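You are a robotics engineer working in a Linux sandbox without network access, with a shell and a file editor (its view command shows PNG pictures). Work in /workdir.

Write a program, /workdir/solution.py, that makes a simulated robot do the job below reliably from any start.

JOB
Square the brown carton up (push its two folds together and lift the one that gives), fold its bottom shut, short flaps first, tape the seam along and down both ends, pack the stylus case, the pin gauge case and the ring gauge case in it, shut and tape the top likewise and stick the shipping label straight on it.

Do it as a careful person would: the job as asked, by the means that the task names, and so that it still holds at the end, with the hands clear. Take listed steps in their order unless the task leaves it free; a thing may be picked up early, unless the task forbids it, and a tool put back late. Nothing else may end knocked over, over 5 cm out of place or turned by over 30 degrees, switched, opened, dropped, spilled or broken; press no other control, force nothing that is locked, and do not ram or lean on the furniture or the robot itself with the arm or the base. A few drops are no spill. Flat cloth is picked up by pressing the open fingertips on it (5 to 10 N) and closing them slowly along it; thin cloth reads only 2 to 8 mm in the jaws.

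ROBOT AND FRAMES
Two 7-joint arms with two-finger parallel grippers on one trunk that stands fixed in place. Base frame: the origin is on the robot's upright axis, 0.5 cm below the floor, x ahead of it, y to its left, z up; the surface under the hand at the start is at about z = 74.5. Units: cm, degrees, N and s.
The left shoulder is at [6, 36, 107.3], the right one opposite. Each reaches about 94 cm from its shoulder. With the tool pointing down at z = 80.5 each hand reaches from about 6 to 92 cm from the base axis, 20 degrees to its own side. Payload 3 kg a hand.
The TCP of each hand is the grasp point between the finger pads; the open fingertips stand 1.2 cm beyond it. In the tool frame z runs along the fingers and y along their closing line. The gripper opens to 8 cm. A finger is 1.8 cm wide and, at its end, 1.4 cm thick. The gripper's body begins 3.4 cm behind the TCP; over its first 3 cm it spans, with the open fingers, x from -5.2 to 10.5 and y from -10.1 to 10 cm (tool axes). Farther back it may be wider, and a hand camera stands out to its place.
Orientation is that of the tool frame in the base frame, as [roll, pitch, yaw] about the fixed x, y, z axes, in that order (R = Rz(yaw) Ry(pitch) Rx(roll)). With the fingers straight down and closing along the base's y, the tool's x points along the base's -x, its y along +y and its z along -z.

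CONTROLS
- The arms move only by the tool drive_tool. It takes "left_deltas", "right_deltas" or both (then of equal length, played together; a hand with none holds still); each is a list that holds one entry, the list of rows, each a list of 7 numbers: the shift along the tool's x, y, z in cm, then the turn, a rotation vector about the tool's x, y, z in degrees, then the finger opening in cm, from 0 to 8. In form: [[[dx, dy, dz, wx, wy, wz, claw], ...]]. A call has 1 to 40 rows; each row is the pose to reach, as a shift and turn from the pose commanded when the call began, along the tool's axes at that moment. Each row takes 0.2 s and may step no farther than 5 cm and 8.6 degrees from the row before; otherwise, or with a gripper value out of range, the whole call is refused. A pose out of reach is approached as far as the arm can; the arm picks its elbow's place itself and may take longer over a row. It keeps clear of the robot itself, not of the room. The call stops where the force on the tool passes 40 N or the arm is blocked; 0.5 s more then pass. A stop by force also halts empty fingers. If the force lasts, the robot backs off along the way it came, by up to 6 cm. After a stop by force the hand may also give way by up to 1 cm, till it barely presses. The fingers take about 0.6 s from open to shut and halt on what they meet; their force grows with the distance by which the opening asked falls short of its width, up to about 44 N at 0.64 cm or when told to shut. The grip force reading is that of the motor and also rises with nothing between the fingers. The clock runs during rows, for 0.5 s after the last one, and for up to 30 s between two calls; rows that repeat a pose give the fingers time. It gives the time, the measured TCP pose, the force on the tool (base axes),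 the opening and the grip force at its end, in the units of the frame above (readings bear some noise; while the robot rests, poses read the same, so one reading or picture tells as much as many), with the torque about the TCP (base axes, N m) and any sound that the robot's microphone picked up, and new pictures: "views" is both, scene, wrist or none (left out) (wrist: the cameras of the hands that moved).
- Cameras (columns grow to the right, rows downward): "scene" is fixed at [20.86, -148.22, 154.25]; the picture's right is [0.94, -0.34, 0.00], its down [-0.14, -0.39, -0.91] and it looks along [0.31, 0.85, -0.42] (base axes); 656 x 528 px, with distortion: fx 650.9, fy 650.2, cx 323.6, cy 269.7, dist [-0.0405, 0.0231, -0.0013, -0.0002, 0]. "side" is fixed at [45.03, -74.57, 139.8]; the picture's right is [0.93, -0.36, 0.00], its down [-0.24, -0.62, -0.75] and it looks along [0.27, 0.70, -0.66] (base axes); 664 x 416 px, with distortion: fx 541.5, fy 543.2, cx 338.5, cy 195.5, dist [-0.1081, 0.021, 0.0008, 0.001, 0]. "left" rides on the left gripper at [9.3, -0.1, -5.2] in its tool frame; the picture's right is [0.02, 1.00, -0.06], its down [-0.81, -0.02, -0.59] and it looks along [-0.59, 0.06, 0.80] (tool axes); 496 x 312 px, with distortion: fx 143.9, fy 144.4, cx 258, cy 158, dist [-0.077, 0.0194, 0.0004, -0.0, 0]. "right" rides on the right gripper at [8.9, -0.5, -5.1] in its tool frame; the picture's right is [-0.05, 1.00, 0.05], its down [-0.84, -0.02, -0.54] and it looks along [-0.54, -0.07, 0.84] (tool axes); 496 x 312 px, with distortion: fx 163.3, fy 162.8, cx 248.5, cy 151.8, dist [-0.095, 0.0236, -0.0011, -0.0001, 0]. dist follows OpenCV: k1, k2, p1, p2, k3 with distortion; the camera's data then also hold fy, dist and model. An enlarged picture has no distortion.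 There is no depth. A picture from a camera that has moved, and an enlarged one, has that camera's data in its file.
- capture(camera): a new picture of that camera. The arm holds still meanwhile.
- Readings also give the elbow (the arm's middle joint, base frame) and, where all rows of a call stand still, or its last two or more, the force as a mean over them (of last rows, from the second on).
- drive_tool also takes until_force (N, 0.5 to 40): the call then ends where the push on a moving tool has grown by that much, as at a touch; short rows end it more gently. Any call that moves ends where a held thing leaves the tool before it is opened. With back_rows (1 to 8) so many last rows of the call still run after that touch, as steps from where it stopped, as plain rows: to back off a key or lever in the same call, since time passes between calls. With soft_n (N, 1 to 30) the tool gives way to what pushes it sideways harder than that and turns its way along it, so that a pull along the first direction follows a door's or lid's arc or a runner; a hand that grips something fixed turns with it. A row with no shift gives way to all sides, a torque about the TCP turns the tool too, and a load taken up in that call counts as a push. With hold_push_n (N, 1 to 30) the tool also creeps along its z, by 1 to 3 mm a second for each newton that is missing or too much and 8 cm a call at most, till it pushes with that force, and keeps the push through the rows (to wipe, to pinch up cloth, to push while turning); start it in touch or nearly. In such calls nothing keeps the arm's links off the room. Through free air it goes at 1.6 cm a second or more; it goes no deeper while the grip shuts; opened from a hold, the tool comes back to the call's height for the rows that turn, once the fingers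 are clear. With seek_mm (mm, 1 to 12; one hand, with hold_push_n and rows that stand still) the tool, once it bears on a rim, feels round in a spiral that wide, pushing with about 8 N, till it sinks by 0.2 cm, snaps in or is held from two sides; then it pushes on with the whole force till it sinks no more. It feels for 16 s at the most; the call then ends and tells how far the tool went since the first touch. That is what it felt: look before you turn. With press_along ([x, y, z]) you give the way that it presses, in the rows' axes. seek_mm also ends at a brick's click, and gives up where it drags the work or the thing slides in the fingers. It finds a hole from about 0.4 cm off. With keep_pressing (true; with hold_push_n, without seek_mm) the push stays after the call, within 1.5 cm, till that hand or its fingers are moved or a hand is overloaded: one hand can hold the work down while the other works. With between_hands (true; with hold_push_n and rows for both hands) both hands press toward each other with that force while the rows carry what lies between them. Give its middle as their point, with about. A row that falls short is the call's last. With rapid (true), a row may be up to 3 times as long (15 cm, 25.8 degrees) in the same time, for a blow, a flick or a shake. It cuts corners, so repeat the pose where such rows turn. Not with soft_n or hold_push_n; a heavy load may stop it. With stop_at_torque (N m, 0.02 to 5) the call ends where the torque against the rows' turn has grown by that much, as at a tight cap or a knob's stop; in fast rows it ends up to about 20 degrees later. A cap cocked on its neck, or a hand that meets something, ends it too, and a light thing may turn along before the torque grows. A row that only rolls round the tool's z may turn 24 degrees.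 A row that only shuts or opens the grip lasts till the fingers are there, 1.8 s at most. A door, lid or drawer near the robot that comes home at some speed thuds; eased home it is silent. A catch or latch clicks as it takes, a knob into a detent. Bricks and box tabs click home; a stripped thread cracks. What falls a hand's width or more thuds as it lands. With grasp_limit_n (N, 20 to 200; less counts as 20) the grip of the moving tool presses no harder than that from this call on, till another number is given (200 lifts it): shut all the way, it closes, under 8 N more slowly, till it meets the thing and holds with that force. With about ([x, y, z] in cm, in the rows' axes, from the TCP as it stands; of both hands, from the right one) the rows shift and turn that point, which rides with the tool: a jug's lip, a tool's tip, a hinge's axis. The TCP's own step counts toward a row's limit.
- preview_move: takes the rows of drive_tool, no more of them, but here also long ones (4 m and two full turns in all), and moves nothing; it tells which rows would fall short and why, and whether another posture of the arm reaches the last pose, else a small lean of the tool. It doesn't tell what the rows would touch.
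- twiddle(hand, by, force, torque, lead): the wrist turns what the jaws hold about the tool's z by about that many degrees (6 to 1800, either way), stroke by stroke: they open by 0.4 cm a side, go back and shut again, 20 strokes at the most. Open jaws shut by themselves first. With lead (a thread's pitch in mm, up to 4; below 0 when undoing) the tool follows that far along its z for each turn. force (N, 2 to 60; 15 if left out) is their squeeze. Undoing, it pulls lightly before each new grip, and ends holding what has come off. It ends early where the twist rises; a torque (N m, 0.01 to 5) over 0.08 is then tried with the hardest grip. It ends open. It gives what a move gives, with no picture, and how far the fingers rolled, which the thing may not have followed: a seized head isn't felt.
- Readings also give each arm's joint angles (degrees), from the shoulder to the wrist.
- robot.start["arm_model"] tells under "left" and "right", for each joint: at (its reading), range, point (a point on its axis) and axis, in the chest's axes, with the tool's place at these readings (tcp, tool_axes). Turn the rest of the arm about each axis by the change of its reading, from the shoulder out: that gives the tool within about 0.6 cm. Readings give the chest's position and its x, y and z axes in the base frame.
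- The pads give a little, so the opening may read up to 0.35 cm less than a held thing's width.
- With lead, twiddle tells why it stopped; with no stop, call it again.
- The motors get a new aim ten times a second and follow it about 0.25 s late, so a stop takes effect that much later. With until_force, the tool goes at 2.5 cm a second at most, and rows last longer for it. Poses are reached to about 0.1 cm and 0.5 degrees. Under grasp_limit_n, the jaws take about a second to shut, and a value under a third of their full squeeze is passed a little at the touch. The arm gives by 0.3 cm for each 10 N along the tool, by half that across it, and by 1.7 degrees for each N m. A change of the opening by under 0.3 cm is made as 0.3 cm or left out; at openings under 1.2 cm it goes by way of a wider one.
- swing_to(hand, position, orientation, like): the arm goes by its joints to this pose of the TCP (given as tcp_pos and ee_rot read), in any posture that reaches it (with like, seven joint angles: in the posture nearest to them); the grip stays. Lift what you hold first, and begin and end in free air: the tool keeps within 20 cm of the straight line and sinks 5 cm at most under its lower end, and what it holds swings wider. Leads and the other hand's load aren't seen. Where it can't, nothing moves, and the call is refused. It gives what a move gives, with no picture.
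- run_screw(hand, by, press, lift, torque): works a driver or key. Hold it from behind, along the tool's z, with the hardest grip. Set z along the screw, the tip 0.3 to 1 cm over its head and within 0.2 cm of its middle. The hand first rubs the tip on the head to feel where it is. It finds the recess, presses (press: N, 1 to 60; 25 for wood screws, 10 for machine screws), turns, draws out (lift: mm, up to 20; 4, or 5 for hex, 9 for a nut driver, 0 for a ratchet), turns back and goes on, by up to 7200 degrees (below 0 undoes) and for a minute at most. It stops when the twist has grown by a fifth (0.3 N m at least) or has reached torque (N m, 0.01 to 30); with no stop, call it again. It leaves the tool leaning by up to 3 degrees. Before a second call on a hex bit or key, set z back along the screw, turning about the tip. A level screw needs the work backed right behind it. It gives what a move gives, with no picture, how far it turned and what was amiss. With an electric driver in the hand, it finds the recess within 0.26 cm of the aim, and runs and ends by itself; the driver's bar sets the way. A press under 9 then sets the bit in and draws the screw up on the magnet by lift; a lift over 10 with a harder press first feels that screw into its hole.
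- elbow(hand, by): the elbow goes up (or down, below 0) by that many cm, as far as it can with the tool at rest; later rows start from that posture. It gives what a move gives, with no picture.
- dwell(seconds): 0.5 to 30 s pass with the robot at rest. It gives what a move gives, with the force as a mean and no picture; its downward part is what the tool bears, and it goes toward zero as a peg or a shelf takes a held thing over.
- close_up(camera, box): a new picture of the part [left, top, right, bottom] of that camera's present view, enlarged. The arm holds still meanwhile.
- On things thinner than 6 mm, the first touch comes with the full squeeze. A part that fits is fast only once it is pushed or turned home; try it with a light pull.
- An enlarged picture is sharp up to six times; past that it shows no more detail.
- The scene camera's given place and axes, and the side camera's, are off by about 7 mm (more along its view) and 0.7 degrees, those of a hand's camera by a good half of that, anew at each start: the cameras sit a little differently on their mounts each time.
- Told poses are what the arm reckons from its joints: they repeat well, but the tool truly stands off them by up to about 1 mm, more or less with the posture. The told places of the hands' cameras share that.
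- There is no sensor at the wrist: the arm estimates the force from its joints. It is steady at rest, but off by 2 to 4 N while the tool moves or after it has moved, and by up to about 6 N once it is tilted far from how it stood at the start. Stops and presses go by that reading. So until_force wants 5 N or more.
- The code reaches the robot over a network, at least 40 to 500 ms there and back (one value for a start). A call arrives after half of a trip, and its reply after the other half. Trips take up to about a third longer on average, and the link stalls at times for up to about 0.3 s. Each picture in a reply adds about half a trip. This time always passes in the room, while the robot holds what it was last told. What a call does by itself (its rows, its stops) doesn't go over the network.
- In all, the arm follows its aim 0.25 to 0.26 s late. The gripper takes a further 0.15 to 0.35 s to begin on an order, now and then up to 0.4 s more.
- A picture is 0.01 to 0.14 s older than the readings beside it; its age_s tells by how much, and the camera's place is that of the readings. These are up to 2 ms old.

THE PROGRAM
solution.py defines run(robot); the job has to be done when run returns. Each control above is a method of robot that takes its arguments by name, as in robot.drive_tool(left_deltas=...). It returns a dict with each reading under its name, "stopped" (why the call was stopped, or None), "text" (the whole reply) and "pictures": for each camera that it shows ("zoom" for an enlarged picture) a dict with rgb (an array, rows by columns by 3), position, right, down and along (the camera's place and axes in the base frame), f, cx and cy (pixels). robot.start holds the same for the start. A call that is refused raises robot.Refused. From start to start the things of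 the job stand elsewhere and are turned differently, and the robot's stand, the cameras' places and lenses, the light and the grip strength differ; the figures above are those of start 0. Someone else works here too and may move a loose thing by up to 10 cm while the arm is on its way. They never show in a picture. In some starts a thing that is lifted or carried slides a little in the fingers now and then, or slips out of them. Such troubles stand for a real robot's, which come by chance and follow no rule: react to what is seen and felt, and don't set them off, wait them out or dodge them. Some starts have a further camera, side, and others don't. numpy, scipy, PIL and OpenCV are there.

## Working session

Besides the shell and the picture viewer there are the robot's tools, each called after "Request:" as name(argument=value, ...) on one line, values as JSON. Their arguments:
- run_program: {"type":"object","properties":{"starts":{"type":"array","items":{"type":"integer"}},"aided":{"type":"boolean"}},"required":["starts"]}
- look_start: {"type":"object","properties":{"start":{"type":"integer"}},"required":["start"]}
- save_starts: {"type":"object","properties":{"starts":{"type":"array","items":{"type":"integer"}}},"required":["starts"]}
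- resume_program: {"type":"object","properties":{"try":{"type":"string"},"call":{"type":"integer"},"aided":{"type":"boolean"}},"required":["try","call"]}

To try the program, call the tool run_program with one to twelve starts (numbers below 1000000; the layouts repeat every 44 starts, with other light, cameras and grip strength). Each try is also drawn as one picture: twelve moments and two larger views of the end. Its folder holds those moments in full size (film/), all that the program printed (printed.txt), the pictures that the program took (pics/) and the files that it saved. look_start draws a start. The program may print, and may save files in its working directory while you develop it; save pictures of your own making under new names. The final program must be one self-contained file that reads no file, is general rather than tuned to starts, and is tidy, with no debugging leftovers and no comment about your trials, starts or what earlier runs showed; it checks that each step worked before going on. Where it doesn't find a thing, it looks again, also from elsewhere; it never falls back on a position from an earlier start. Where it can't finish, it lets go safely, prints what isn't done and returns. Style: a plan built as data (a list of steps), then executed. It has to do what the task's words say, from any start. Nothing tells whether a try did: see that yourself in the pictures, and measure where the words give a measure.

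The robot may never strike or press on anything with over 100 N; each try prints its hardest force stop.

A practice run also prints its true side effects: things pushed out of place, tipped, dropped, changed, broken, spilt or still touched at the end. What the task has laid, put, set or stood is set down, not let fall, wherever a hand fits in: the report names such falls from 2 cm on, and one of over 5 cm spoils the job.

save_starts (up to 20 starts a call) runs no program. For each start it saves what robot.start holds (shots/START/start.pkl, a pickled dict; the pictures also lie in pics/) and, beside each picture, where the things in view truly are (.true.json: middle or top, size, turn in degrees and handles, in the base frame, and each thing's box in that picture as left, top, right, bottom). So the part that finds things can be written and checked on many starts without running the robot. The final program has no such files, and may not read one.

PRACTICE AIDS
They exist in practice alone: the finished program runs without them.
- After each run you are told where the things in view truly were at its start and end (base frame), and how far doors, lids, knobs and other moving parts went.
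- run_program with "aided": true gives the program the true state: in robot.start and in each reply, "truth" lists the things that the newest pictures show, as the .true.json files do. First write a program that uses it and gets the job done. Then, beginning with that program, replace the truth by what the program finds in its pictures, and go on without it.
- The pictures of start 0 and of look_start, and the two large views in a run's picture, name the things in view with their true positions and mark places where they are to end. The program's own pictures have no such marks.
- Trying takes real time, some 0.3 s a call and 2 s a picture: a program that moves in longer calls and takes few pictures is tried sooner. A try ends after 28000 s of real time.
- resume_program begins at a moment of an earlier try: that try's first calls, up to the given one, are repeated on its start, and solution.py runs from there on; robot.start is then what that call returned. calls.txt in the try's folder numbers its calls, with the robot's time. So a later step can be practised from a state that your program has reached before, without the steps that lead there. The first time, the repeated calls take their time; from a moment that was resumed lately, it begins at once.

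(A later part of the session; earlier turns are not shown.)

```bash
cd /workdir && cat src/25_shapes.py src/45_ways.py
```

```text
# ---------------------------------------------------------------- shapes of the hand and the things

def hand_parts(opening):
    """Convex parts that enclose the fingers and the gripper's body, in the tool frame."""
    inner = opening / 2 - .4
    fingers = [np.r_[block((-1.3, 1.3), (s * inner, s * (inner + 2.2)), (1.7,)),
                     block((-1.6, 1.6), (s * inner, s * (inner + 3.8)), (-3.5,))] for s in (1, -1)]
    return fingers + [block((-3, 2.6), (-10.4, 10.4), (-3.2, -5))]


def hand_points(opening):
    """Points on the fingers, the gripper, its camera and the wrist, in the tool frame."""
    reach = opening / 2
    return np.r_[block((-.9, .9), (-reach - 1.4, reach + 1.4), (1.2,)), block((0,), (-reach - 2.6, reach + 2.6), (-2.5,)),
                 block((-2.4, 2.4), np.linspace(-10.2, 10.2, 9), (-3.5, -9)), block((-5.2,), (-2, 2), (-5, -9.5)),
                 block((7, 10.5), (-1.2, 1.2), (-4, -6.4)), drum(0, 0, 5.5, (-14, -20, -27))[::2]]


def skin(bodies):
    """Points spread through convex bodies."""
    return np.concatenate([np.linspace(body[:, None], body, 9).reshape(-1, 3) for body in bodies])


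def flat_carton(values):
    """The flat carton. Its x runs from the fold that stays to the fold that gives."""
    x, y, yaw, z, length, breadth, width = values
    a, b, rise = length / 2, breadth / 2, .035 * width
    lower = block((-a + .3, a - width - .3), (-b, b), (0, .4))
    upper = block((width - a + .3, a - .3), (-b, b), (rise + .4, rise + .8))
    slant = np.r_[block((.3,), (.45 - b, b - .45), (0, .4)), block((width - .3,), (.45 - b, b - .45), (rise, rise + .4))]
    return [apply(level(x, y, z, yaw), part) for part in (lower, upper, slant + [-a, 0, .4], slant + [a - width, 0, 0])]


class Size(namedtuple('Size', 'length width height')):
    """The carton's measures between its creases."""

    @property
    def flap(self):
        return self.width / 2 + .2

    @property
    def tube(self):
        return self.height + 2 * self.flap


def open_carton(size, rim, lying=False):
    """The shape of the opened carton, its x along the seam and its upper flaps hinged at the height rim.

    Its values are x, y, yaw, z, the angle of its corners and the bends of the short and the long flaps."""
    def shape(values):
        x, y, yaw, z, corner, short, long = values
        along, across = size.length / 2 * X, size.width / 2 * heading(corner)
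        walls, flaps, slab = [], [], block((-1, 1), (-1, 1), (0, 1))
        for side, (out, hinge, bend, drop) in product((1, -1), ((along, across, short, .4), (across, along, long, 0))):
            inward = -side * unit(out - unit(hinge) * (out @ unit(hinge)))
            foot = side * out - .2 * inward
            edges = [hinge - .35 * unit(hinge), .2 * (inward * cos(bend) - Z * sin(bend)),
                     size.flap * (inward * sin(bend) + Z * cos(bend))]
            walls.append(foot + slab @ [hinge, .2 * inward, (rim if short else rim + size.flap - .2) * Z])
            flaps.append(foot + (rim - drop) * Z + slab @ edges)
        parts = [np.concatenate(walls)] + flaps * bool(short)
        frame = level(x, y, z, yaw) @ (tipped(size, corner, 90) if lying else np.eye(4))
        return [apply(frame, part) for part in parts]
    return shape


def tipped(size, corner, tilt):
    """The standing carton's frame when it is tipped about its seam and just touches the bench."""
    middle = size.tube / 2 * cos(tilt) + (size.width * sin(corner) / 2 + .4) * sin(tilt)
    return pose(middle * Z, rot(X, tilt)) @ pose(-size.tube / 2 * Z)


def rigid(*parts):
    """A shape with the values x, y, yaw, z and scale."""
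    return lambda values: [apply(frame_of(values), part * values[4]) for part in parts]


def frame_of(values):
    return level(*values[[0, 1, 3, 2]])


def box(length, width, height):
    return rigid(block((-length / 2, length / 2), (-width / 2, width / 2), (0, height)))


# The tape gun lies on its side; its x runs from the middle of the handle to the head.
HANDLE = block((-6, 6.8), (-1.1, 1.1), (1.4, 4.4))
ROLL = drum(12.8, 2.7, 5.5, (.5, 5.3))
ROLLER = np.array([23.4, -3.6, 2.9])
GUN_PARTS = HANDLE, ROLL, np.r_[drum(*ROLLER[:2], 1.4, (.5, 5.5)), drum(14, 2, 4.5, (.5, 5.5))]

# What a thing looks like, after how many degrees it looks the same again, and the room it takes up.
Kind = namedtuple('Kind', 'shape colour symmetry bulk')
GUN, FEEDER, PINS, STYLI, RING = 'tape gun', 'label feeder', 'pin gauge case', 'stylus case', 'ring gauge case'
CASES = {STYLI: (10.8, 3.2, 2.55), PINS: (8.4, 4.5, 2.95), RING: (5.3, 5.3, 3.15)}
KINDS = {
    GUN: Kind(rigid(HANDLE, drum(12.8, 2.7, 3.7, (5.4,))), 'red', 360, rigid(*GUN_PARTS)),
    FEEDER: Kind(box(11.4, 11.4, 7.4), 'black', 90, box(13.5, 13.5, 7.6)),
    PINS: Kind(box(*CASES[PINS]), 'red', 180, box(*CASES[PINS])),
    STYLI: Kind(box(*CASES[STYLI]), 'blue', 180, box(*CASES[STYLI])),
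    RING: Kind(box(*CASES[RING]), 'brown', 90, box(*CASES[RING])),
}


# ---------------------------------------------------------------- the hands' stations, in the carton's frame

def placed(frame, stations):
    """Stations (pose, opening) of a frame, in the base frame."""
    if isinstance(stations, dict):
        return {hand: placed(frame, way) for hand, way in stations.items()}
    if isinstance(stations, list):
        return [placed(frame, station) for station in stations]
    return frame @ stations[0], stations[1]


def moved(station, by):
    return shifted(station[0], by), station[1]


def touching(turn, point, push):
    """The pose in which the fingertips' foremost edge pushes on a point."""
    edge = turn @ [.7 * np.sign(round(turn[:, 0] @ push, 6)), 0, 1]
    return pose(point - .2 * push - edge, turn)


def eyeing(target, yaw, slant, distance):
    """The pose whose camera looks at a target along a yaw, slanted out of the vertical."""
    turn = rot(Z, yaw) @ rot(Y, 34 - slant) @ down(0)
    return pose(target - distance * (heading(yaw) * sin(slant) - Z * cos(slant)) - turn @ [9, 0, -5], turn)


def stop_fold(size, squeeze, corner=0):
    """The left fingers as a stop for the lower fold. The carton only buckles open if they meet its very middle."""
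    height, lean = (np.interp(corner, (12, 60, 76), run) for run in ((.5, .9, 2.2), (10, 20, 27)))
    turn = rot(Y, -lean) @ down(0)
    return pose([squeeze - (size.length + size.width) / 2, 0, height] - turn @ [-.75, 0, 1.05], turn), 4


def lift_fold(size, corner, offset):
    """The edge of the right hand's outer pad on the fold that gives."""
    lean, opening = np.interp(corner, (12, 56, 76), (10, 24, 11)), np.interp(corner, (12, 64), (8, 4))
    fold = np.array([(size.length - size.width) / 2 + size.width * cos(corner), 0, .4 + size.width * sin(corner)])
    turn = axes(-X * sin(lean) - Z * cos(lean), -Y)
    return pose(fold + offset - turn @ [0, -opening / 2, FINGERTIP], turn), opening


def raise_tube(size, corner, tilt, lift):
    """The right hand on a short bottom flap of the carton while that is tipped upright."""
    across = heading(corner)
    pinch = pose((size.length / 2 + .2 / sin(corner)) * X + 2.7 * across + (size.tube - 1.1) * Z,
                 axes(-Z - across, -across))
    return shifted(tipped(size, corner, tilt) @ pinch, lift * Z)


def push_short(size, rim, hand, bend, off=0.):
    """One fingertip behind a short flap, the other round the sharp corner so that the carton can't turn away."""
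    inward, opening = -SIDE[hand] * X, min(size.width / 2 - .7 + min(off, 1.2), 8)
    along, push = inward * sin(bend) + Z * cos(bend), inward * cos(bend) - Z * sin(bend)
    turn = leaning(inward, 65)
    place = (rim - .4) * Z + SIDE[hand] * ([size.length / 2 + .2, 1.6, 0] + opening / 2 * heading(100))
    place += np.interp(bend, (0, 30), (2.3, 2.8)) * along
    return pose(place + push * (touching(turn, -(.2 + off) * push, push)[:3, 3] @ push), rot(Z, 10) @ turn), opening


def hold_down(span, rim, bend, radius):
    """Height and opening of a hand whose two fingers bend two facing flaps, without sliding on them."""
    return (rim + radius * cos(bend) + .2 * sin(bend) + FINGERTIP,
            min(8, span + .4 - 2 * radius * sin(bend) + .4 * cos(bend)))


def hold_shorts(size, rim, bend):
    radius = min((size.length / 2 - 3.8) / sin(60), size.flap - .3)
    height, opening = hold_down(size.length, rim - .4, bend, radius)
    return pose([0, size.width / 2 - 4.2, height], axes(-Z, Y)), opening


def hold_longs(size, rim, bend):
    height, opening = hold_down(size.width, rim, bend, (size.width / 2 - 3.7) / sin(42))
    return pose([1.8 - size.length / 2, 0, height], down(0)), opening


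def ride_long(size, rim, hand, bend, off=None):
    """A hand's fingers lying on a long flap's edge, and at last their tips on its face."""
    inward = -SIDE[hand] * Y
    along, push = inward * sin(bend) + Z * cos(bend), inward * cos(bend) - Z * sin(bend)
    turn = leaning(inward, np.interp(bend, (10, 45, 70), (88, 72, 65)))
    off = -np.interp(bend, (12, 30, 50, 80), (.8, .5, .35, .2)) if off is None else off
    radius = min(size.flap, (size.flap - 1.7) / max(sin(bend), .1))
    point = SIDE[hand] * np.array([-1.4, size.width / 2 + .2, 0]) + (rim + off) * Z + radius * along - .2 * push
    return pose(point - turn @ [-.9, 0, np.interp(bend, (38, 55), (0, .95))], turn), 8


def roll_tape(grasp, x, z, tilt):
    """The right hand with the gun upright over the seam and the middle of its roller at x and z."""
    turn = rot(Y, tilt) @ np.column_stack([-Z, X, -Y])
    return pose([x, 0, z] - turn @ ROLLER, turn) @ grasp, 0


def tape_course(size, rim):
    """The roller's course as (x, z, tilt): to the far wall, up it, along the seam, down the near wall, to the cut."""
    end, top = size.length / 2 + .4, rim + .2
    return {'start': [(end + 3, top + 4, 5), (end + 3, top - 5, 5)],
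            'up': [(end + .3, top - 5, 2), (end + .3, top, 2), (end + .3, top + 1.3, -3), (end - 1.2, top + 1.25, -5),
                   (end - 2.2, top + 1, -5), (end - 3, top + 1, -5)],
            'along': [(0, top + .9, -35), (2.2 - end, top + .6, -55)],
            'down': [(-end - .75, top + .6, -60), (-end - 2, top + .1, -62), (-end - 2.2, top - 1.6, -65),
                     (-end - 1.3, top - 1.8, -65), (-end - 1.2, top - 5.2, -65)],
            'cut': [(-end - 1.3, top - 5.2, tilt) for tilt in (-55, -45, -35)],
            'off': [(-end - 5, top - 4.5, -35), (-end - 5, top + 4, -35)]}


def steady(size, rim):
    """The left hand on a long flap, beside the tape."""
    return pose([0, size.width / 2 - 1.2, rim + 1.25], leaning(-Y, 45)), 7


def roll_over(size, hand, roll, off):
    """A hand on a long wall while the carton rolls about the line between the two hands, the frame's y."""
    inward, tilt = -SIDE[hand] * Y, np.interp(roll, (0, 180), (45, -18))
    turn = axes(inward * cos(tilt) - Z * sin(tilt), -Z)
    point = -inward * (size.width / 2 + .4 + off) + .7 * np.sign(tilt) * Z
    return pose([0, 0, 0], rot(Y, roll)) @ touching(turn, point, inward), 8


# What a stage of the work needs: the hands' stations, the points that loads sweep and those on the bench.
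Needs = namedtuple('Needs', 'stations swept footing yaws')


def needs_to_open(size):
    half, stand = (size.length + size.width) / 2, pose([(cos(57) - 1) * size.width / 2, 0, 0])
    footing = block(np.linspace(-half, half, 18), np.linspace(-size.tube / 2, size.tube / 2, 13), (0,))
    return Needs({LEFT: [stop_fold(size, -2), stop_fold(size, 0, 60), stop_fold(size, -3, 76)],
                  RIGHT: [lift_fold(size, 2, 2 * X), lift_fold(size, 64, X), lift_fold(size, 130, -Z)]
                  + [(stand @ raise_tube(size, 57, tilt, 0) @ pose(-3 * Z), 3) for tilt in (90, 45, 0)]},
                 np.r_[footing, block((-half - 4,), np.linspace(-12, 12, 13), (4,))], footing * .85, range(-122, -49, 6))


def footing_of(size, margin=0.):
    return block(np.linspace(-1, 1, 12), np.linspace(-1, 1, 9), (0,)) * [size.length / 2 + margin, size.width / 2 + margin, 0]


def needs_for_shorts(size, rim):
    stations = {hand: [push_short(size, rim, hand, 0, 4), push_short(size, rim, hand, 110)] for hand in HANDS}
    return Needs(stations, footing_of(size, 3), footing_of(size, 3), range(60, 109, 6))


def needs_to_seal(size, rim, grasp, roll_height=None):
    course = [station for part in tape_course(size, rim).values() for station in (part[0], part[-1])]
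    taping = [roll_tape(grasp, *station) for station in course]
    stations = {hand: [ride_long(size, rim, hand, bend) for bend in (0, 90)] for hand in HANDS}
    stations[LEFT] += [hold_shorts(size, rim, 90), hold_longs(size, rim, 90), steady(size, rim)]
    stations[RIGHT] += taping
    for hand, roll in product(HANDS, range(0, 181, 45) if roll_height else ()):
        stations[hand].append(moved(roll_over(size, hand, roll, 2), (roll_height + 6 * sin(roll)) * Z))
    gun = np.concatenate([apply(T @ inverse(grasp), np.concatenate(GUN_PARTS)) for T, _ in taping])
    return Needs(stations, np.r_[footing_of(size, 3), gun], footing_of(size, 4), range(-12, 25, 6))
```

```bash
cd /workdir && cat src/60_job.py src/70_steps.py src/90_plan.py
```

```text
# ---------------------------------------------------------------- looking, travelling and carrying

def twist(hand, T):
    """By how many degrees a pose turns the wrist farther than is easy."""
    arm = bearing(T[:3, 3] - [6, 36 * SIDE[hand], 0])
    return max(abs(wrap(SIDE[hand] * (bearing(np.cross(T[:3, 1], Z)) - arm) + 30)) - 110, 0)


def underway(A, B, share):
    """A pose between two others that never turns the hand through facing backward."""
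    a, b = (cv2.Rodrigues(T[:3, :3] @ down(0).T)[0] for T in (A, B))
    return pose(A[:3, 3] + share * (B[:3, 3] - A[:3, 3]), cv2.Rodrigues(a + share * (b - a))[0] @ down(0))


class Worker:
    """Knows the bench and the carton, and moves the hands and the things about between them."""

    def __init__(self, robot):
        self.rig = Rig(robot)
        self.bench = self.size = self.carton = None
        self.state, self.rim = 'flat', 0
        self.held = {}

    def shape(self):
        return flat_carton if self.state == 'flat' else open_carton(self.size, self.rim, self.state == 'lying')

    def bodies(self):
        return self.shape()(self.carton)

    def frame(self, yaw=None):
        """The carton's frame; of its two likes the one that points nearest to a yaw."""
        if yaw is not None:
            self.carton[2] = yaw + wrap(self.carton[2] - yaw, 180)
        return frame_of(self.carton)

    def way_to(self, hand, station, hanging):
        """A way over the top of everything on the bench, for a hand with a load that hangs so far."""
        ceiling = max(np.concatenate(self.bodies())[:, 2].max(), self.carton[3] + 8) + 3
        start, (goal, opening) = self.rig.aim[hand], station
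        A, B = (shifted(T, max(ceiling - min(sweep([(T, 8)])[:, 2].min(), T[2, 3] - hanging), 0) * Z)
                for T in (start, goal))
        return [A] + [(underway(A, B, k / 3), opening) for k in (1, 2, 3)] + [B, goal]

    def travel(self, goals, hanging=0, **pace):
        """Take hands to their stations; an arm that can't follow in a line goes by its joints."""
        hands = [hand for hand in goals if max(apart(self.rig.aim[hand], goals[hand][0])) > .5]
        try:
            if hands:
                self.rig.move({hand: self.way_to(hand, goals[hand], hanging) for hand in hands}, **pace)
        except OutOfReach:
            for hand in sorted(hands, key=lambda hand: -goals[hand][0][2, 3]):
                way = self.way_to(hand, goals[hand], hanging)
                if len(hands) > 1:
                    self.travel({hand: goals[hand]}, hanging, **pace)
                else:
                    self.rig.swing(hand, shifted(way[-2], 5 * Z))
                    self.rig.move({hand: way[-3:]}, **pace)

    def lookout(self, hand, aside=0):
        """Where a hand waits and watches the carton."""
        x, y, _, z = self.carton[:4]
        place = [max(x - 18, 38), y + SIDE[hand] * (28 + aside), z + 40]
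        return pose(place, rot(Z, -35 * SIDE[hand]) @ rot(Y, -16) @ down(0)), 0

    def give_way(self, hand, place):
        """The station at which a hand leaves a place to the other one."""
        return self.lookout(hand, max(SIDE[hand] * (place[1] - self.carton[1]) + 4, 0))

    def rest(self):
        self.travel({hand: self.lookout(hand) for hand in HANDS})
        for hand in HANDS:
            if np.abs(self.rig.reading[hand + '_joint angles'])[[0, 2, 4]].max() > 75:
                self.rig.swing(hand, self.rig.aim[hand])

    def watch(self, slack=(0, 0, 0)):
        """Step back and see how the carton and the things stand now. Slack is for its corners and flaps."""
        for attempt in range(2):
            self.rest()
            if attempt:
                self.rig.move({hand: shifted(self.rig.aim[hand], [-3, 4 * SIDE[hand], 7]) for hand in HANDS})
            views = [self.rig.look(hand) for hand in HANDS]
            _, values = search(self.shape(), self.carton, 'card', views, 12 + 8 * attempt, range(-36, 37, 6), cell=1)
            support, values = fit(self.shape(), values, (3, 3, 15, 0, *slack), 'card', views, (3, 2, 1.4, 1, .6, .4))
            self.report('carton', support, values, self.shape(), views)
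            if support > .5:
                self.carton = values
                return self.review(views)
        raise Failed('the carton does not stand as it should')

    def report(self, *_):
        pass

    def without(self, views, name):
        """The views with the carton and all things but one left out."""
        others = self.bodies() + self.bench.bulk(set(self.bench.things) - {name, FEEDER})
        return [view.without(others) for view in views]

    def review(self, views):
        """Follow the loose things that are no longer where they were."""
        for name in set(self.bench.things) - {FEEDER}:
            kind, values = KINDS[name], self.bench.things[name]
            clear = [view for view in self.without(views, name) if view.read(view.clear, skin(kind.shape(values))).mean() > .9]
            if clear:
                here, there = (find_near(kind, values, clear, radius) for radius in (1, 13))
                if there[0] > max(here[0] + .15, .45):
                    self.bench.things[name] = there[1]
                    self.report(name + ' moved', *there, kind.shape, clear)
        return views

    def sight(self, hand, name):
        """Look at a thing from a hand near it, and tell how far it is from where it was."""
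        kind, known = KINDS[name], self.bench.things[name]
        views = self.without([self.rig.look(hand)], name)
        score, values = max(find_near(kind, known, views, 2), find_near(kind, known, views, 13),
                            key=lambda match: match[0] - .01 * np.linalg.norm((match[1] - known)[:2]))
        self.report(name, score, values, kind.shape, views)
        if score < .42:
            self.seek(name)
            return np.inf
        views = [self.rig.look(hand, np.concatenate(kind.shape(values)))]
        support, values = fit(kind.shape, values, [1, 1, 10, 0, .05], kind.colour, views, (.8, .5, .3))
        self.report(name, support, values, kind.shape, views)
        values[2] = known[2] + wrap(values[2] - known[2], kind.symmetry)
        self.bench.things[name] = values
        return np.linalg.norm((values - known)[:3] / [1, 1, 6])

    def seek(self, name):
        """Search the whole bench for a thing."""
        views = self.without(self.overview(), name)
        self.bench.things[name] = self.identify(name, views, self.bench.z)

    def overview(self):
        """Pictures of the whole bench from both hands, the near part first."""
        views = []
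        for pitch in (-8, 18):
            stations = {hand: (pose([38, 24 * SIDE[hand] - 4, 119], rot(Z, yaw) @ rot(Y, -pitch) @ down(0)), 0)
                        for hand, yaw in ((LEFT, -20), (RIGHT, 0))}
            self.rig.move(stations) if views or self.carton is None else self.travel(stations)
            views += [self.rig.look(hand) for hand in HANDS]
        return views

    def identify(self, name, views, z):
        """Pick a thing out of an overview; enlarged pictures decide between close matches."""
        kind = KINDS[name]
        matches = find_anywhere(kind, views, z)
        rivals = [m for k, m in enumerate(matches) if m[0] > matches[0][0] - .15
                  and all(np.linalg.norm((m[1] - better[1])[:2]) > 4 for better in matches[:k])]
        for k, (score, values) in enumerate(rivals if len(rivals) > 1 else []):
            close = [self.rig.look(hand, np.concatenate(kind.shape(values))) for hand in HANDS]
            support, values = fit(kind.shape, values, [1, 1, 10, 0, .05], kind.colour, close, (1, .6, .4))
            self.report(name + ' rival', support, values, kind.shape, close)
            rivals[k] = score + support, values
        score, values = max(rivals, key=lambda match: match[0])
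        self.report(name, score, values, kind.shape, [])
        if score < .3:
            raise Failed(f'the {name} is not to be seen')
        return values

    # ------------------------------------------------------------ cases

    def hindrance(self, hand, tools, opening, name):
        """What speaks against each of some poses of a hand at a thing."""
        tools = np.array(tools)
        bodies = self.bench.leaflet + self.bodies() + self.bench.bulk(set(self.bench.things) - {name})
        wrists = tools[:, None, :3, 3] - 20.7 * tools[:, None, :3, 2]
        forearms = wrists + np.linspace(.1, .4, 8)[:, None] * ([6, 36 * SIDE[hand], 118] - wrists) - 9 * Z
        points = np.concatenate([spread(tools, hand_points(opening)), forearms], 1)
        return (30 * self.bench.crowding(bodies, points, (0, 1, 2)) ** 3 + 30 * (points[..., 2].min(1) < self.bench.z + .2)
                + strain(hand, tools[:, None], 67) ** 3 / 2 + np.array([twist(hand, T) for T in tools]) / 4)

    def grasps(self, name):
        """Ways to take a case as (cost, hand, grasp in the case's frame, opening), the best first."""
        values = self.bench.things[name]
        length, width, height = np.multiply(CASES[name], values[4])
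        shifts = (0,) if name == RING else (0, length / 4, -length / 4)
        forms = list(product(range(0, 360, KINDS[name].symmetry), range(-45, 21, 5), (0, -12, 12), shifts))
        grasps = [pose([shift, 0, height - .6 + abs(roll) / 30], rot(Z, yaw) @ rot(X, roll) @ rot(Y, -pitch) @ down(0))
                  for yaw, pitch, roll, shift in forms]
        awkward = np.array([abs(pitch) / 20 + abs(roll) / 4 + abs(shift) / 2 for _, pitch, roll, shift in forms])
        found = []
        for hand, opening in product(HANDS, (min(width + 3, 8), width + 1.4)):
            costs = self.hindrance(hand, frame_of(values) @ grasps, opening, name) + awkward + (opening < width + 2)
            found += [(cost + (hand == RIGHT), hand, grasp, opening) for cost, grasp in zip(costs, grasps)]
        return sorted(found, key=lambda way: way[0])

    def take(self, name):
        """Pick a case up. Gives the hand and its grasp."""
        rig = self.rig
        for _ in range(6):
            cost, hand, grasp, opening = self.grasps(name)[0]
            if cost > 11:
                self.draw_near(name)
                continue
            goal = frame_of(self.bench.things[name]) @ grasp
            self.travel({hand: (shifted(goal @ pose(-4 * Z), 5 * Z), 8), OTHER[hand]: self.give_way(OTHER[hand], goal[:3, 3])})
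            if self.sight(hand, name) > 1.5:
                continue
            goal = frame_of(self.bench.things[name]) @ grasp
            rig.move({hand: [(goal @ pose(-4 * Z), opening)] * 3})
            if not rig.move({hand: goal}, 6, until_force=12):
                rig.grip(hand, 0)
                rig.move({hand: shifted(goal @ pose(-2 * Z), 4 * Z)}, 10)
                if abs(rig.opening(hand) - CASES[name][1]) < 1.2:
                    self.held[hand] = name
                    del self.bench.things[name]
                    return hand, grasp
                rig.move({hand: [goal, (goal, opening), goal, goal]}, 6)
            rig.move({hand: goal @ pose(-5 * Z)})
        raise Failed(f'the {name} could not be picked up')

    def draw_near(self, name):
        """Drag a case that no hand can close on toward the robot, with the fingertips on its lid."""
        rig = self.rig

        def choose():
            values = self.bench.things[name]
            length, width, height = np.multiply(CASES[name], values[4])
            ways = []
            for hand, share in product(HANDS, (0, -.4, .4)):
                point = apply(frame_of(values), [share * (length - width), 0, height])
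                yaw = bearing(point - [6, 36 * SIDE[hand], 0])
                forms = list(product((0, -30, 30), range(0, 41, 5)))
                tools = [touching(rot(Z, yaw + turn) @ rot(Y, -pitch) @ down(0), point, -Z) for turn, pitch in forms]
                costs = self.hindrance(hand, tools, 0, name) + np.abs(forms).sum(1) / 30 + 3 * abs(share)
                ways.append((costs.min(), hand, tools[costs.argmin()], yaw))
            return min(ways, key=lambda way: way[0])[1:]
        hand, goal, yaw = choose()
        self.travel({hand: (shifted(goal @ pose(-5 * Z), 4 * Z), 8), OTHER[hand]: self.give_way(OTHER[hand], goal[:3, 3])})
        before = self.bench.things[name]
        if self.sight(hand, name) > 1.5:
            return
        values = self.bench.things[name]
        goal = shifted(goal, np.r_[(values - before)[:2], 0])
        pulls = [-9 * heading(yaw + turn) for turn in (0, -20, 20, -40, 40, -60, 60)]
        points = np.r_[skin(KINDS[name].bulk(values)), sweep([(goal, 0)])]
        others = self.bench.leaflet + self.bodies() + self.bench.bulk(set(self.bench.things) - {name})
        pull = min(pulls, key=lambda by: self.bench.crowding(others, np.linspace(points, points + by, 6)).sum())
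        rig.move({hand: [(shifted(goal, 2 * Z), 0)] * 3})
        rig.shift(hand, -3 * Z, 1.5, until_force=6)
        rig.move({hand: [shifted(rig.aim[hand], -.2 * Z), shifted(rig.aim[hand], pull - .2 * Z)]}, 4)
        rig.shift(hand, 4 * Z)
        values[:2] += pull[:2]

    def carry(self, hand, name, goal):
        """Take a held case to a pose. If it slips out on the way, find it again and tell so."""
        self.travel({hand: (goal, 0), OTHER[hand]: self.give_way(OTHER[hand], goal[:3, 3])}, hanging=4, speed=15)
        if self.rig.opening(hand) > 1.5:
            return True
        del self.held[hand]
        return False

    def set_aside(self, name, swept):
        """Put a case down where the work doesn't sweep."""
        start = self.bench.things[name]
        hand, grasp = self.take(name)
        places, room = self.bench.free_places(swept, self.bodies() + self.bench.bulk(self.bench.cases()))
        costs = np.linalg.norm(places - [52, 26 * SIDE[hand], self.bench.z], axis=1) / 8 - room
        options = [(costs[k], np.r_[places[k, :2], start[2] + turn, start[3:]])
                   for k in np.argsort(costs)[:60] for turn in range(-90, 91, 30)] + [(20, start)]
        tools = [frame_of(values) @ grasp for _, values in options]
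        costs = (self.hindrance(hand, tools, 8, name) + [cost for cost, _ in options]
                 + [abs(bearing(np.cross(T[:3, 1], Z))) / 60 for T in tools])
        goal = tools[costs.argmin()]
        if not self.carry(hand, name, shifted(goal, 3 * Z)):
            return self.seek(name)
        self.rig.move({hand: shifted(goal, -.2 * Z)}, 2.5, until_force=7)
        self.rig.grip(hand, min(CASES[name][1] + 3, 8))
        del self.held[hand]
        self.bench.things[name] = options[costs.argmin()][1]
        self.rig.move({hand: self.rig.aim[hand] @ pose(-5 * Z)})

    # ------------------------------------------------------------ the carton's place

    def settle(self, needs, slack=(0, 0, 0)):
        """Bring the carton to a spot with room for the next stage, setting aside cases that are in the way."""
        flat = self.state == 'flat'
        for _ in range(8):
            spot, swept = self.bench.spot(needs, self.carton, 360 if flat else 180)
            start = self.carton[:3].copy()
            goal = np.r_[spot[:2, 3], start[2] + wrap(bearing(spot[:, 0]) - start[2], 360 if flat else 180)]
            there = np.linalg.norm((goal - start) / [1, 1, 5]) < 1.6
            self.report('spot', self.bench.cost, goal, None, [])
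            if not there:
                footing = lowest(apply(inverse(self.frame()), skin(self.bodies()))) * [1, 1, 0]
                route, crossed = self.bench.route(start, goal, footing)
                swept = np.r_[swept, crossed]
            cases = self.bench.in_the_way(swept)
            if cases:
                self.set_aside(min(cases, key=lambda name: self.grasps(name)[0][0]), swept)
            elif there:
                return
            else:
                (self.drag if flat else self.lead)(route)
                self.carton[:3] = goal
            self.watch(slack)
        raise Failed('no room could be made for the carton')

    def best_hold(self, holds, route):
        """The hand and the hold on the carton that follow a route most easily."""
        def cost(choice):
            hand, hold = choice
            tools = np.array([self.frame()] + route) @ hold
            return (self.hindrance(hand, tools, 8, None).max() + strain(hand, tools, 55) / 10
                    + max(abs(bearing(np.cross(T[:3, 1], Z))) for T in tools) / 90)
        return min(product(HANDS, holds), key=cost)

    def drag(self, route):
        """Slide the flat carton along, with the open fingertips pressed on its middle."""
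        rig, top = self.rig, .8 + .035 * self.size.width + FINGERTIP
        hand, hold = self.best_hold([pose(top * Z, down(yaw)) for yaw in range(0, 360, 20)], route)
        self.travel({hand: (shifted(self.frame() @ hold, 1.5 * Z), 8), OTHER[hand]: self.lookout(OTHER[hand], 4)})
        rig.move({hand: shifted(self.frame() @ hold, -.45 * Z)}, 2)
        rig.move({hand: [shifted(frame @ hold, -.45 * Z) for frame in route]}, 7, 25)
        rig.shift(hand, 4 * Z)

    def lead(self, route):
        """Slide the standing carton along by one of its long flaps."""
        rig, size = self.rig, self.size
        holds = [pose([0, side * (size.width / 2 + .2) * sin(self.carton[4]), self.rim + size.flap - 1.2], down(yaw))
                 for side in (1, -1) for yaw in (0, 180)]
        hand, hold = self.best_hold(holds, route)
        self.travel({hand: (shifted(self.frame() @ hold, 4 * Z), 4), OTHER[hand]: self.lookout(OTHER[hand], 10)})
        rig.move({hand: self.frame() @ hold}, 6)
        if not .15 < rig.grip(hand, 0) < .9:
            raise Failed('the flap is not between the fingers')
        rig.move({hand: [shifted(frame @ hold, .5 * Z) for frame in [self.frame()] + route] + [route[-1] @ hold]}, 7, 25)
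        rig.grip(hand, 4)
        rig.shift(hand, 5 * Z)


# ---------------------------------------------------------------- the steps

GUN_GRASP = pose([5, 0, 2.6], down(0) @ rot(Y, -8))
ROLL_HEIGHT = 1.8  # of the fingertips above the lower creases when the carton is turned over


class Packer(Worker):
    """The steps of the plan. Each starts from what it sees and raises Failed unless it has worked."""

    def measure_carton(self):
        """Find the flat carton, feel the bench's height through it and true up both cameras on it."""
        rig = self.rig
        views = self.overview()
        for view in views[:2]:
            view.balance(block(range(40, 85), range(-70, 20), (74.5,)))
        self.carton = read_slots(views, find_flat_carton(views[:2]))
        middle = self.carton[[0, 1, 3]]
        for hand, turn in ((LEFT, 30), (LEFT, -30), (RIGHT, -45), (RIGHT, 45)):
            toward = bearing(middle - [6, 36 * SIDE[hand], 0])
            goal = eyeing(middle, toward + turn, 34, 31)
            while stretch(hand, goal) > 64:
                goal = shifted(goal, -heading(toward))
            self.travel({hand: (goal, 8), OTHER[hand]: self.lookout(OTHER[hand], 8)})
            views.append(rig.look(hand))
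        for view in views[4:]:
            _, values = search(flat_carton, self.carton, 'card', [view], 12, (0,), cell=1)
            if np.linalg.norm((values - self.carton)[:2]) > 3.5:
                raise Failed('the carton moved while it was measured')
        self.travel({RIGHT: (pose(middle + 5 * Z, down(wrap(self.carton[2], 180))), 8)})
        if not rig.shift(RIGHT, -6 * Z, 1.5, until_force=7):
            raise Failed('the carton was not felt')
        rig.shift(RIGHT, -.3 * Z)
        self.carton[3] = rig.tool(RIGHT)[2, 3] - FINGERTIP - .74 - .035 * self.carton[6]
        rig.shift(RIGHT, 4 * Z)
        for _ in range(2):
            support, self.carton = calibrate(views, self.carton)
            self.carton = read_slots(views, self.carton)
        self.report('carton', support, self.carton, flat_carton, [])
        if support < .7:
            raise Failed('the pictures of the carton disagree')
        length, breadth, width = self.carton[4:]
        self.size = Size(length - width, width, breadth - width - .15)

    def survey_bench(self):
        """Find the tools, the cases, the leaflet and the bench's edge."""
        views, z, things = self.overview(), self.carton[3], {}
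        edge = find_edge(views[:2], self.carton)
        views = [view.without(self.bodies()) for view in views]
        for name, kind in KINDS.items():
            things[name] = self.identify(name, views, z)
            views = [view.without((kind.shape if name == FEEDER else kind.bulk)(things[name])) for view in views]
        self.bench = Bench(z, edge, find_leaflet(views[2:], z), find_clutter(views, z), things)

    def square_up(self):
        """Push the two folds together, lift the one that gives and bend the carton past square."""
        rig, size = self.rig, self.size
        self.watch()
        self.settle(needs_to_open(size))
        frame = self.frame()
        e = frame[:3, 0]

        def both(stations, speed, **options):
            return rig.move(placed(frame, dict(zip(HANDS, map(list, zip(*stations))))), speed, **options)

        def squeezing(by, lift):
            return stop_fold(size, by + .2), lift_fold(size, 2, (.2 - by) * X + lift * Z)
        self.travel(placed(frame, {hand: moved(station, 3 * Z) for hand, station in zip(HANDS, squeezing(-1.2, 0))}))
        both([squeezing(-1.2, .05)], 5)
        lift = .1 + rig.aim[RIGHT][2, 3] - rig.tool(RIGHT)[2, 3]
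        by, push = 0, 0
        while push < 5:
            by += .15
            if by > 1.3:
                raise Failed('the folds are not felt')
            both([squeezing(by, lift)], 2)
            push = (rig.force(RIGHT) - rig.force(LEFT)) @ e / 2
        both([squeezing(by + .05, 2)], 2)
        both([squeezing(by + .7, 2)], .7)
        arc = [(stop_fold(size, np.interp(corner, (12, 40, 64), (by + .9, by + .2, .1)), corner),
                lift_fold(size, corner, -np.interp(corner, (12, 30, 76), (by + .3, .3, .1)) * (X * cos(corner) + Z * sin(corner))))
               for corner in range(12, 77, 4)]
        if both(arc[:9], 5, until_force=14):
            raise Failed('the fold does not give')
        both(arc[9:], 3)
        press = .6
        for _ in range(2):
            rig.move({RIGHT: placed(frame, lift_fold(size, 77, -press * Z))}, 2)
            press += np.clip((16 - rig.force(RIGHT)[2]) * .035, -.4, .4)
        if rig.force(RIGHT)[2] < 7:
            raise Failed('the carton has not risen')
        both([(stop_fold(size, (77 - corner) / 8, 76), lift_fold(size, corner, -press * Z)) for corner in range(78, 91, 4)], 3)
        rig.move({LEFT: placed(frame, [moved(stop_fold(size, -5, 76), 2 * Z), moved(stop_fold(size, -13), 16 * Z)])})
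        corners = [*range(90, 131, 5), 131, 131, *range(130, 54, -5)]
        depths = [press - .25 * ramp(c, 110, 120) for c in corners[:11]] + [np.interp(c, (75, 95), (.1, press - .25)) for c in corners[11:]]
        bending = [placed(frame, lift_fold(size, corner, -depth * Z)) for corner, depth in zip(corners, depths)]
        rig.move({RIGHT: bending[:11]}, 7)
        rig.move({RIGHT: bending[11:]}, 7)
        rig.shift(RIGHT, 2 * e + 3 * Z)
        self.state, self.rim = 'lying', size.flap + size.height
        self.carton = np.r_[apply(frame, (cos(57) - 1) * size.width / 2 * X)[:2], self.carton[2:4], 57, 0, 0]
        self.watch((20, 0, 0))

    def stand_up(self):
        """Stand the carton on its top flaps, by one of its bottom flaps."""
        rig, size, frame, corner = self.rig, self.size, self.frame(), self.carton[4]
        pinch = frame @ raise_tube(size, corner, 90, 0)
        self.travel({RIGHT: (pinch @ pose(-4 * Z), 3.5)})
        rig.move({RIGHT: pinch}, 6)
        if not .15 < rig.grip(RIGHT, 0) < .9:
            raise Failed('the flap is not between the fingers')
        rig.move({RIGHT: [frame @ raise_tube(size, np.interp(tilt, (0, 90), (66, corner)), tilt, 3.5)
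                          for tilt in range(90, -1, -10)]}, 8, 25)
        rig.move({RIGHT: frame @ raise_tube(size, 66, 0, -.3)}, 1.5, until_force=5)
        rig.grip(RIGHT, 3.5)
        rig.shift(RIGHT, 5 * Z)
        self.state, self.carton[4] = 'standing', 66
        self.watch((20, 0, 0))

    def fold_shorts(self):
        """Crease both short flaps at once, which also pulls the carton square."""
        size, rim = self.size, self.rim
        self.settle(needs_for_shorts(size, rim), (10, 0, 0))
        frame = self.frame(90)

        def both(*steps):
            return placed(frame, {hand: [push_short(size, rim, hand, *step) for step in steps] for hand in HANDS})
        self.travel({hand: way[0] for hand, way in both((0, 4.5)).items()})
        self.rig.move(both((0, 1.2), (0, 0)), 2.5)
        self.rig.move(both(*((bend, 0) for bend in (*range(8, 111, 9), 116, 116, 100, 85, 70, 55))), 2.5)
        self.rig.move({hand: shifted(self.rig.aim[hand], SIDE[hand] * 4 * frame[:3, 0] + 3 * Z) for hand in HANDS}, 8)
        self.carton[4:6] = 88, 60
        self.watch((5, 20, 0))
        if self.carton[5] < 40:
            raise Failed('the short flaps have not stayed down')

    def fold_longs(self):
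        """Crease both long flaps over the short ones, which the left hand holds down at first."""
        rig, size, rim = self.rig, self.size, self.rim
        self.settle(needs_to_seal(size, rim, GUN_GRASP, size.flap + ROLL_HEIGHT if rim > size.height + 1 else None), (5, 10, 0))
        frame = self.frame(15)

        def riding(hand, bends, off=None):
            return placed(frame, [ride_long(size, rim, hand, bend, off) for bend in bends])
        holding = placed(frame, [hold_shorts(size, rim, bend) for bend in range(50, 96, 5)])
        self.travel({LEFT: moved(holding[0], Z), RIGHT: riding(RIGHT, [0], 1.5)[0]})
        rig.move({LEFT: holding}, 4)
        rig.move({RIGHT: riding(RIGHT, (0, 10, 20, 30, 38))}, 3)
        rig.shift(LEFT, 11 * Z, 10)
        self.travel({LEFT: riding(LEFT, [0], 1.5)[0]})
        rig.move({LEFT: riding(LEFT, (0, 10, 20, 30, 38))}, 3)
        rig.move({hand: riding(hand, (*range(44, 93, 6), 92, 92)) for hand in HANDS}, 3)
        rig.move({hand: riding(hand, (80, 70), 0) + riding(hand, [55], 1) + riding(hand, [40], 3) for hand in HANDS}, 6)
        self.carton[4:] = 90, 85, 40
        self.watch((0, 0, 20))
        if self.carton[6] < 27:
            raise Failed('the long flaps have not stayed down')


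# ---------------------------------------------------------------- the plan

Step = namedtuple('Step', 'what action arguments', defaults=[()])
PLAN = [
    Step('measure the flat carton', Packer.measure_carton),
    Step('survey the bench', Packer.survey_bench),
    Step('square the carton up', Packer.square_up),
    Step('stand it bottom up', Packer.stand_up),
    Step('fold the short bottom flaps', Packer.fold_shorts),
    Step('fold the long bottom flaps', Packer.fold_longs),
]


def run(robot):
    packer = Packer(robot)
    for step in PLAN:
        step.action(packer, *step.arguments)
```

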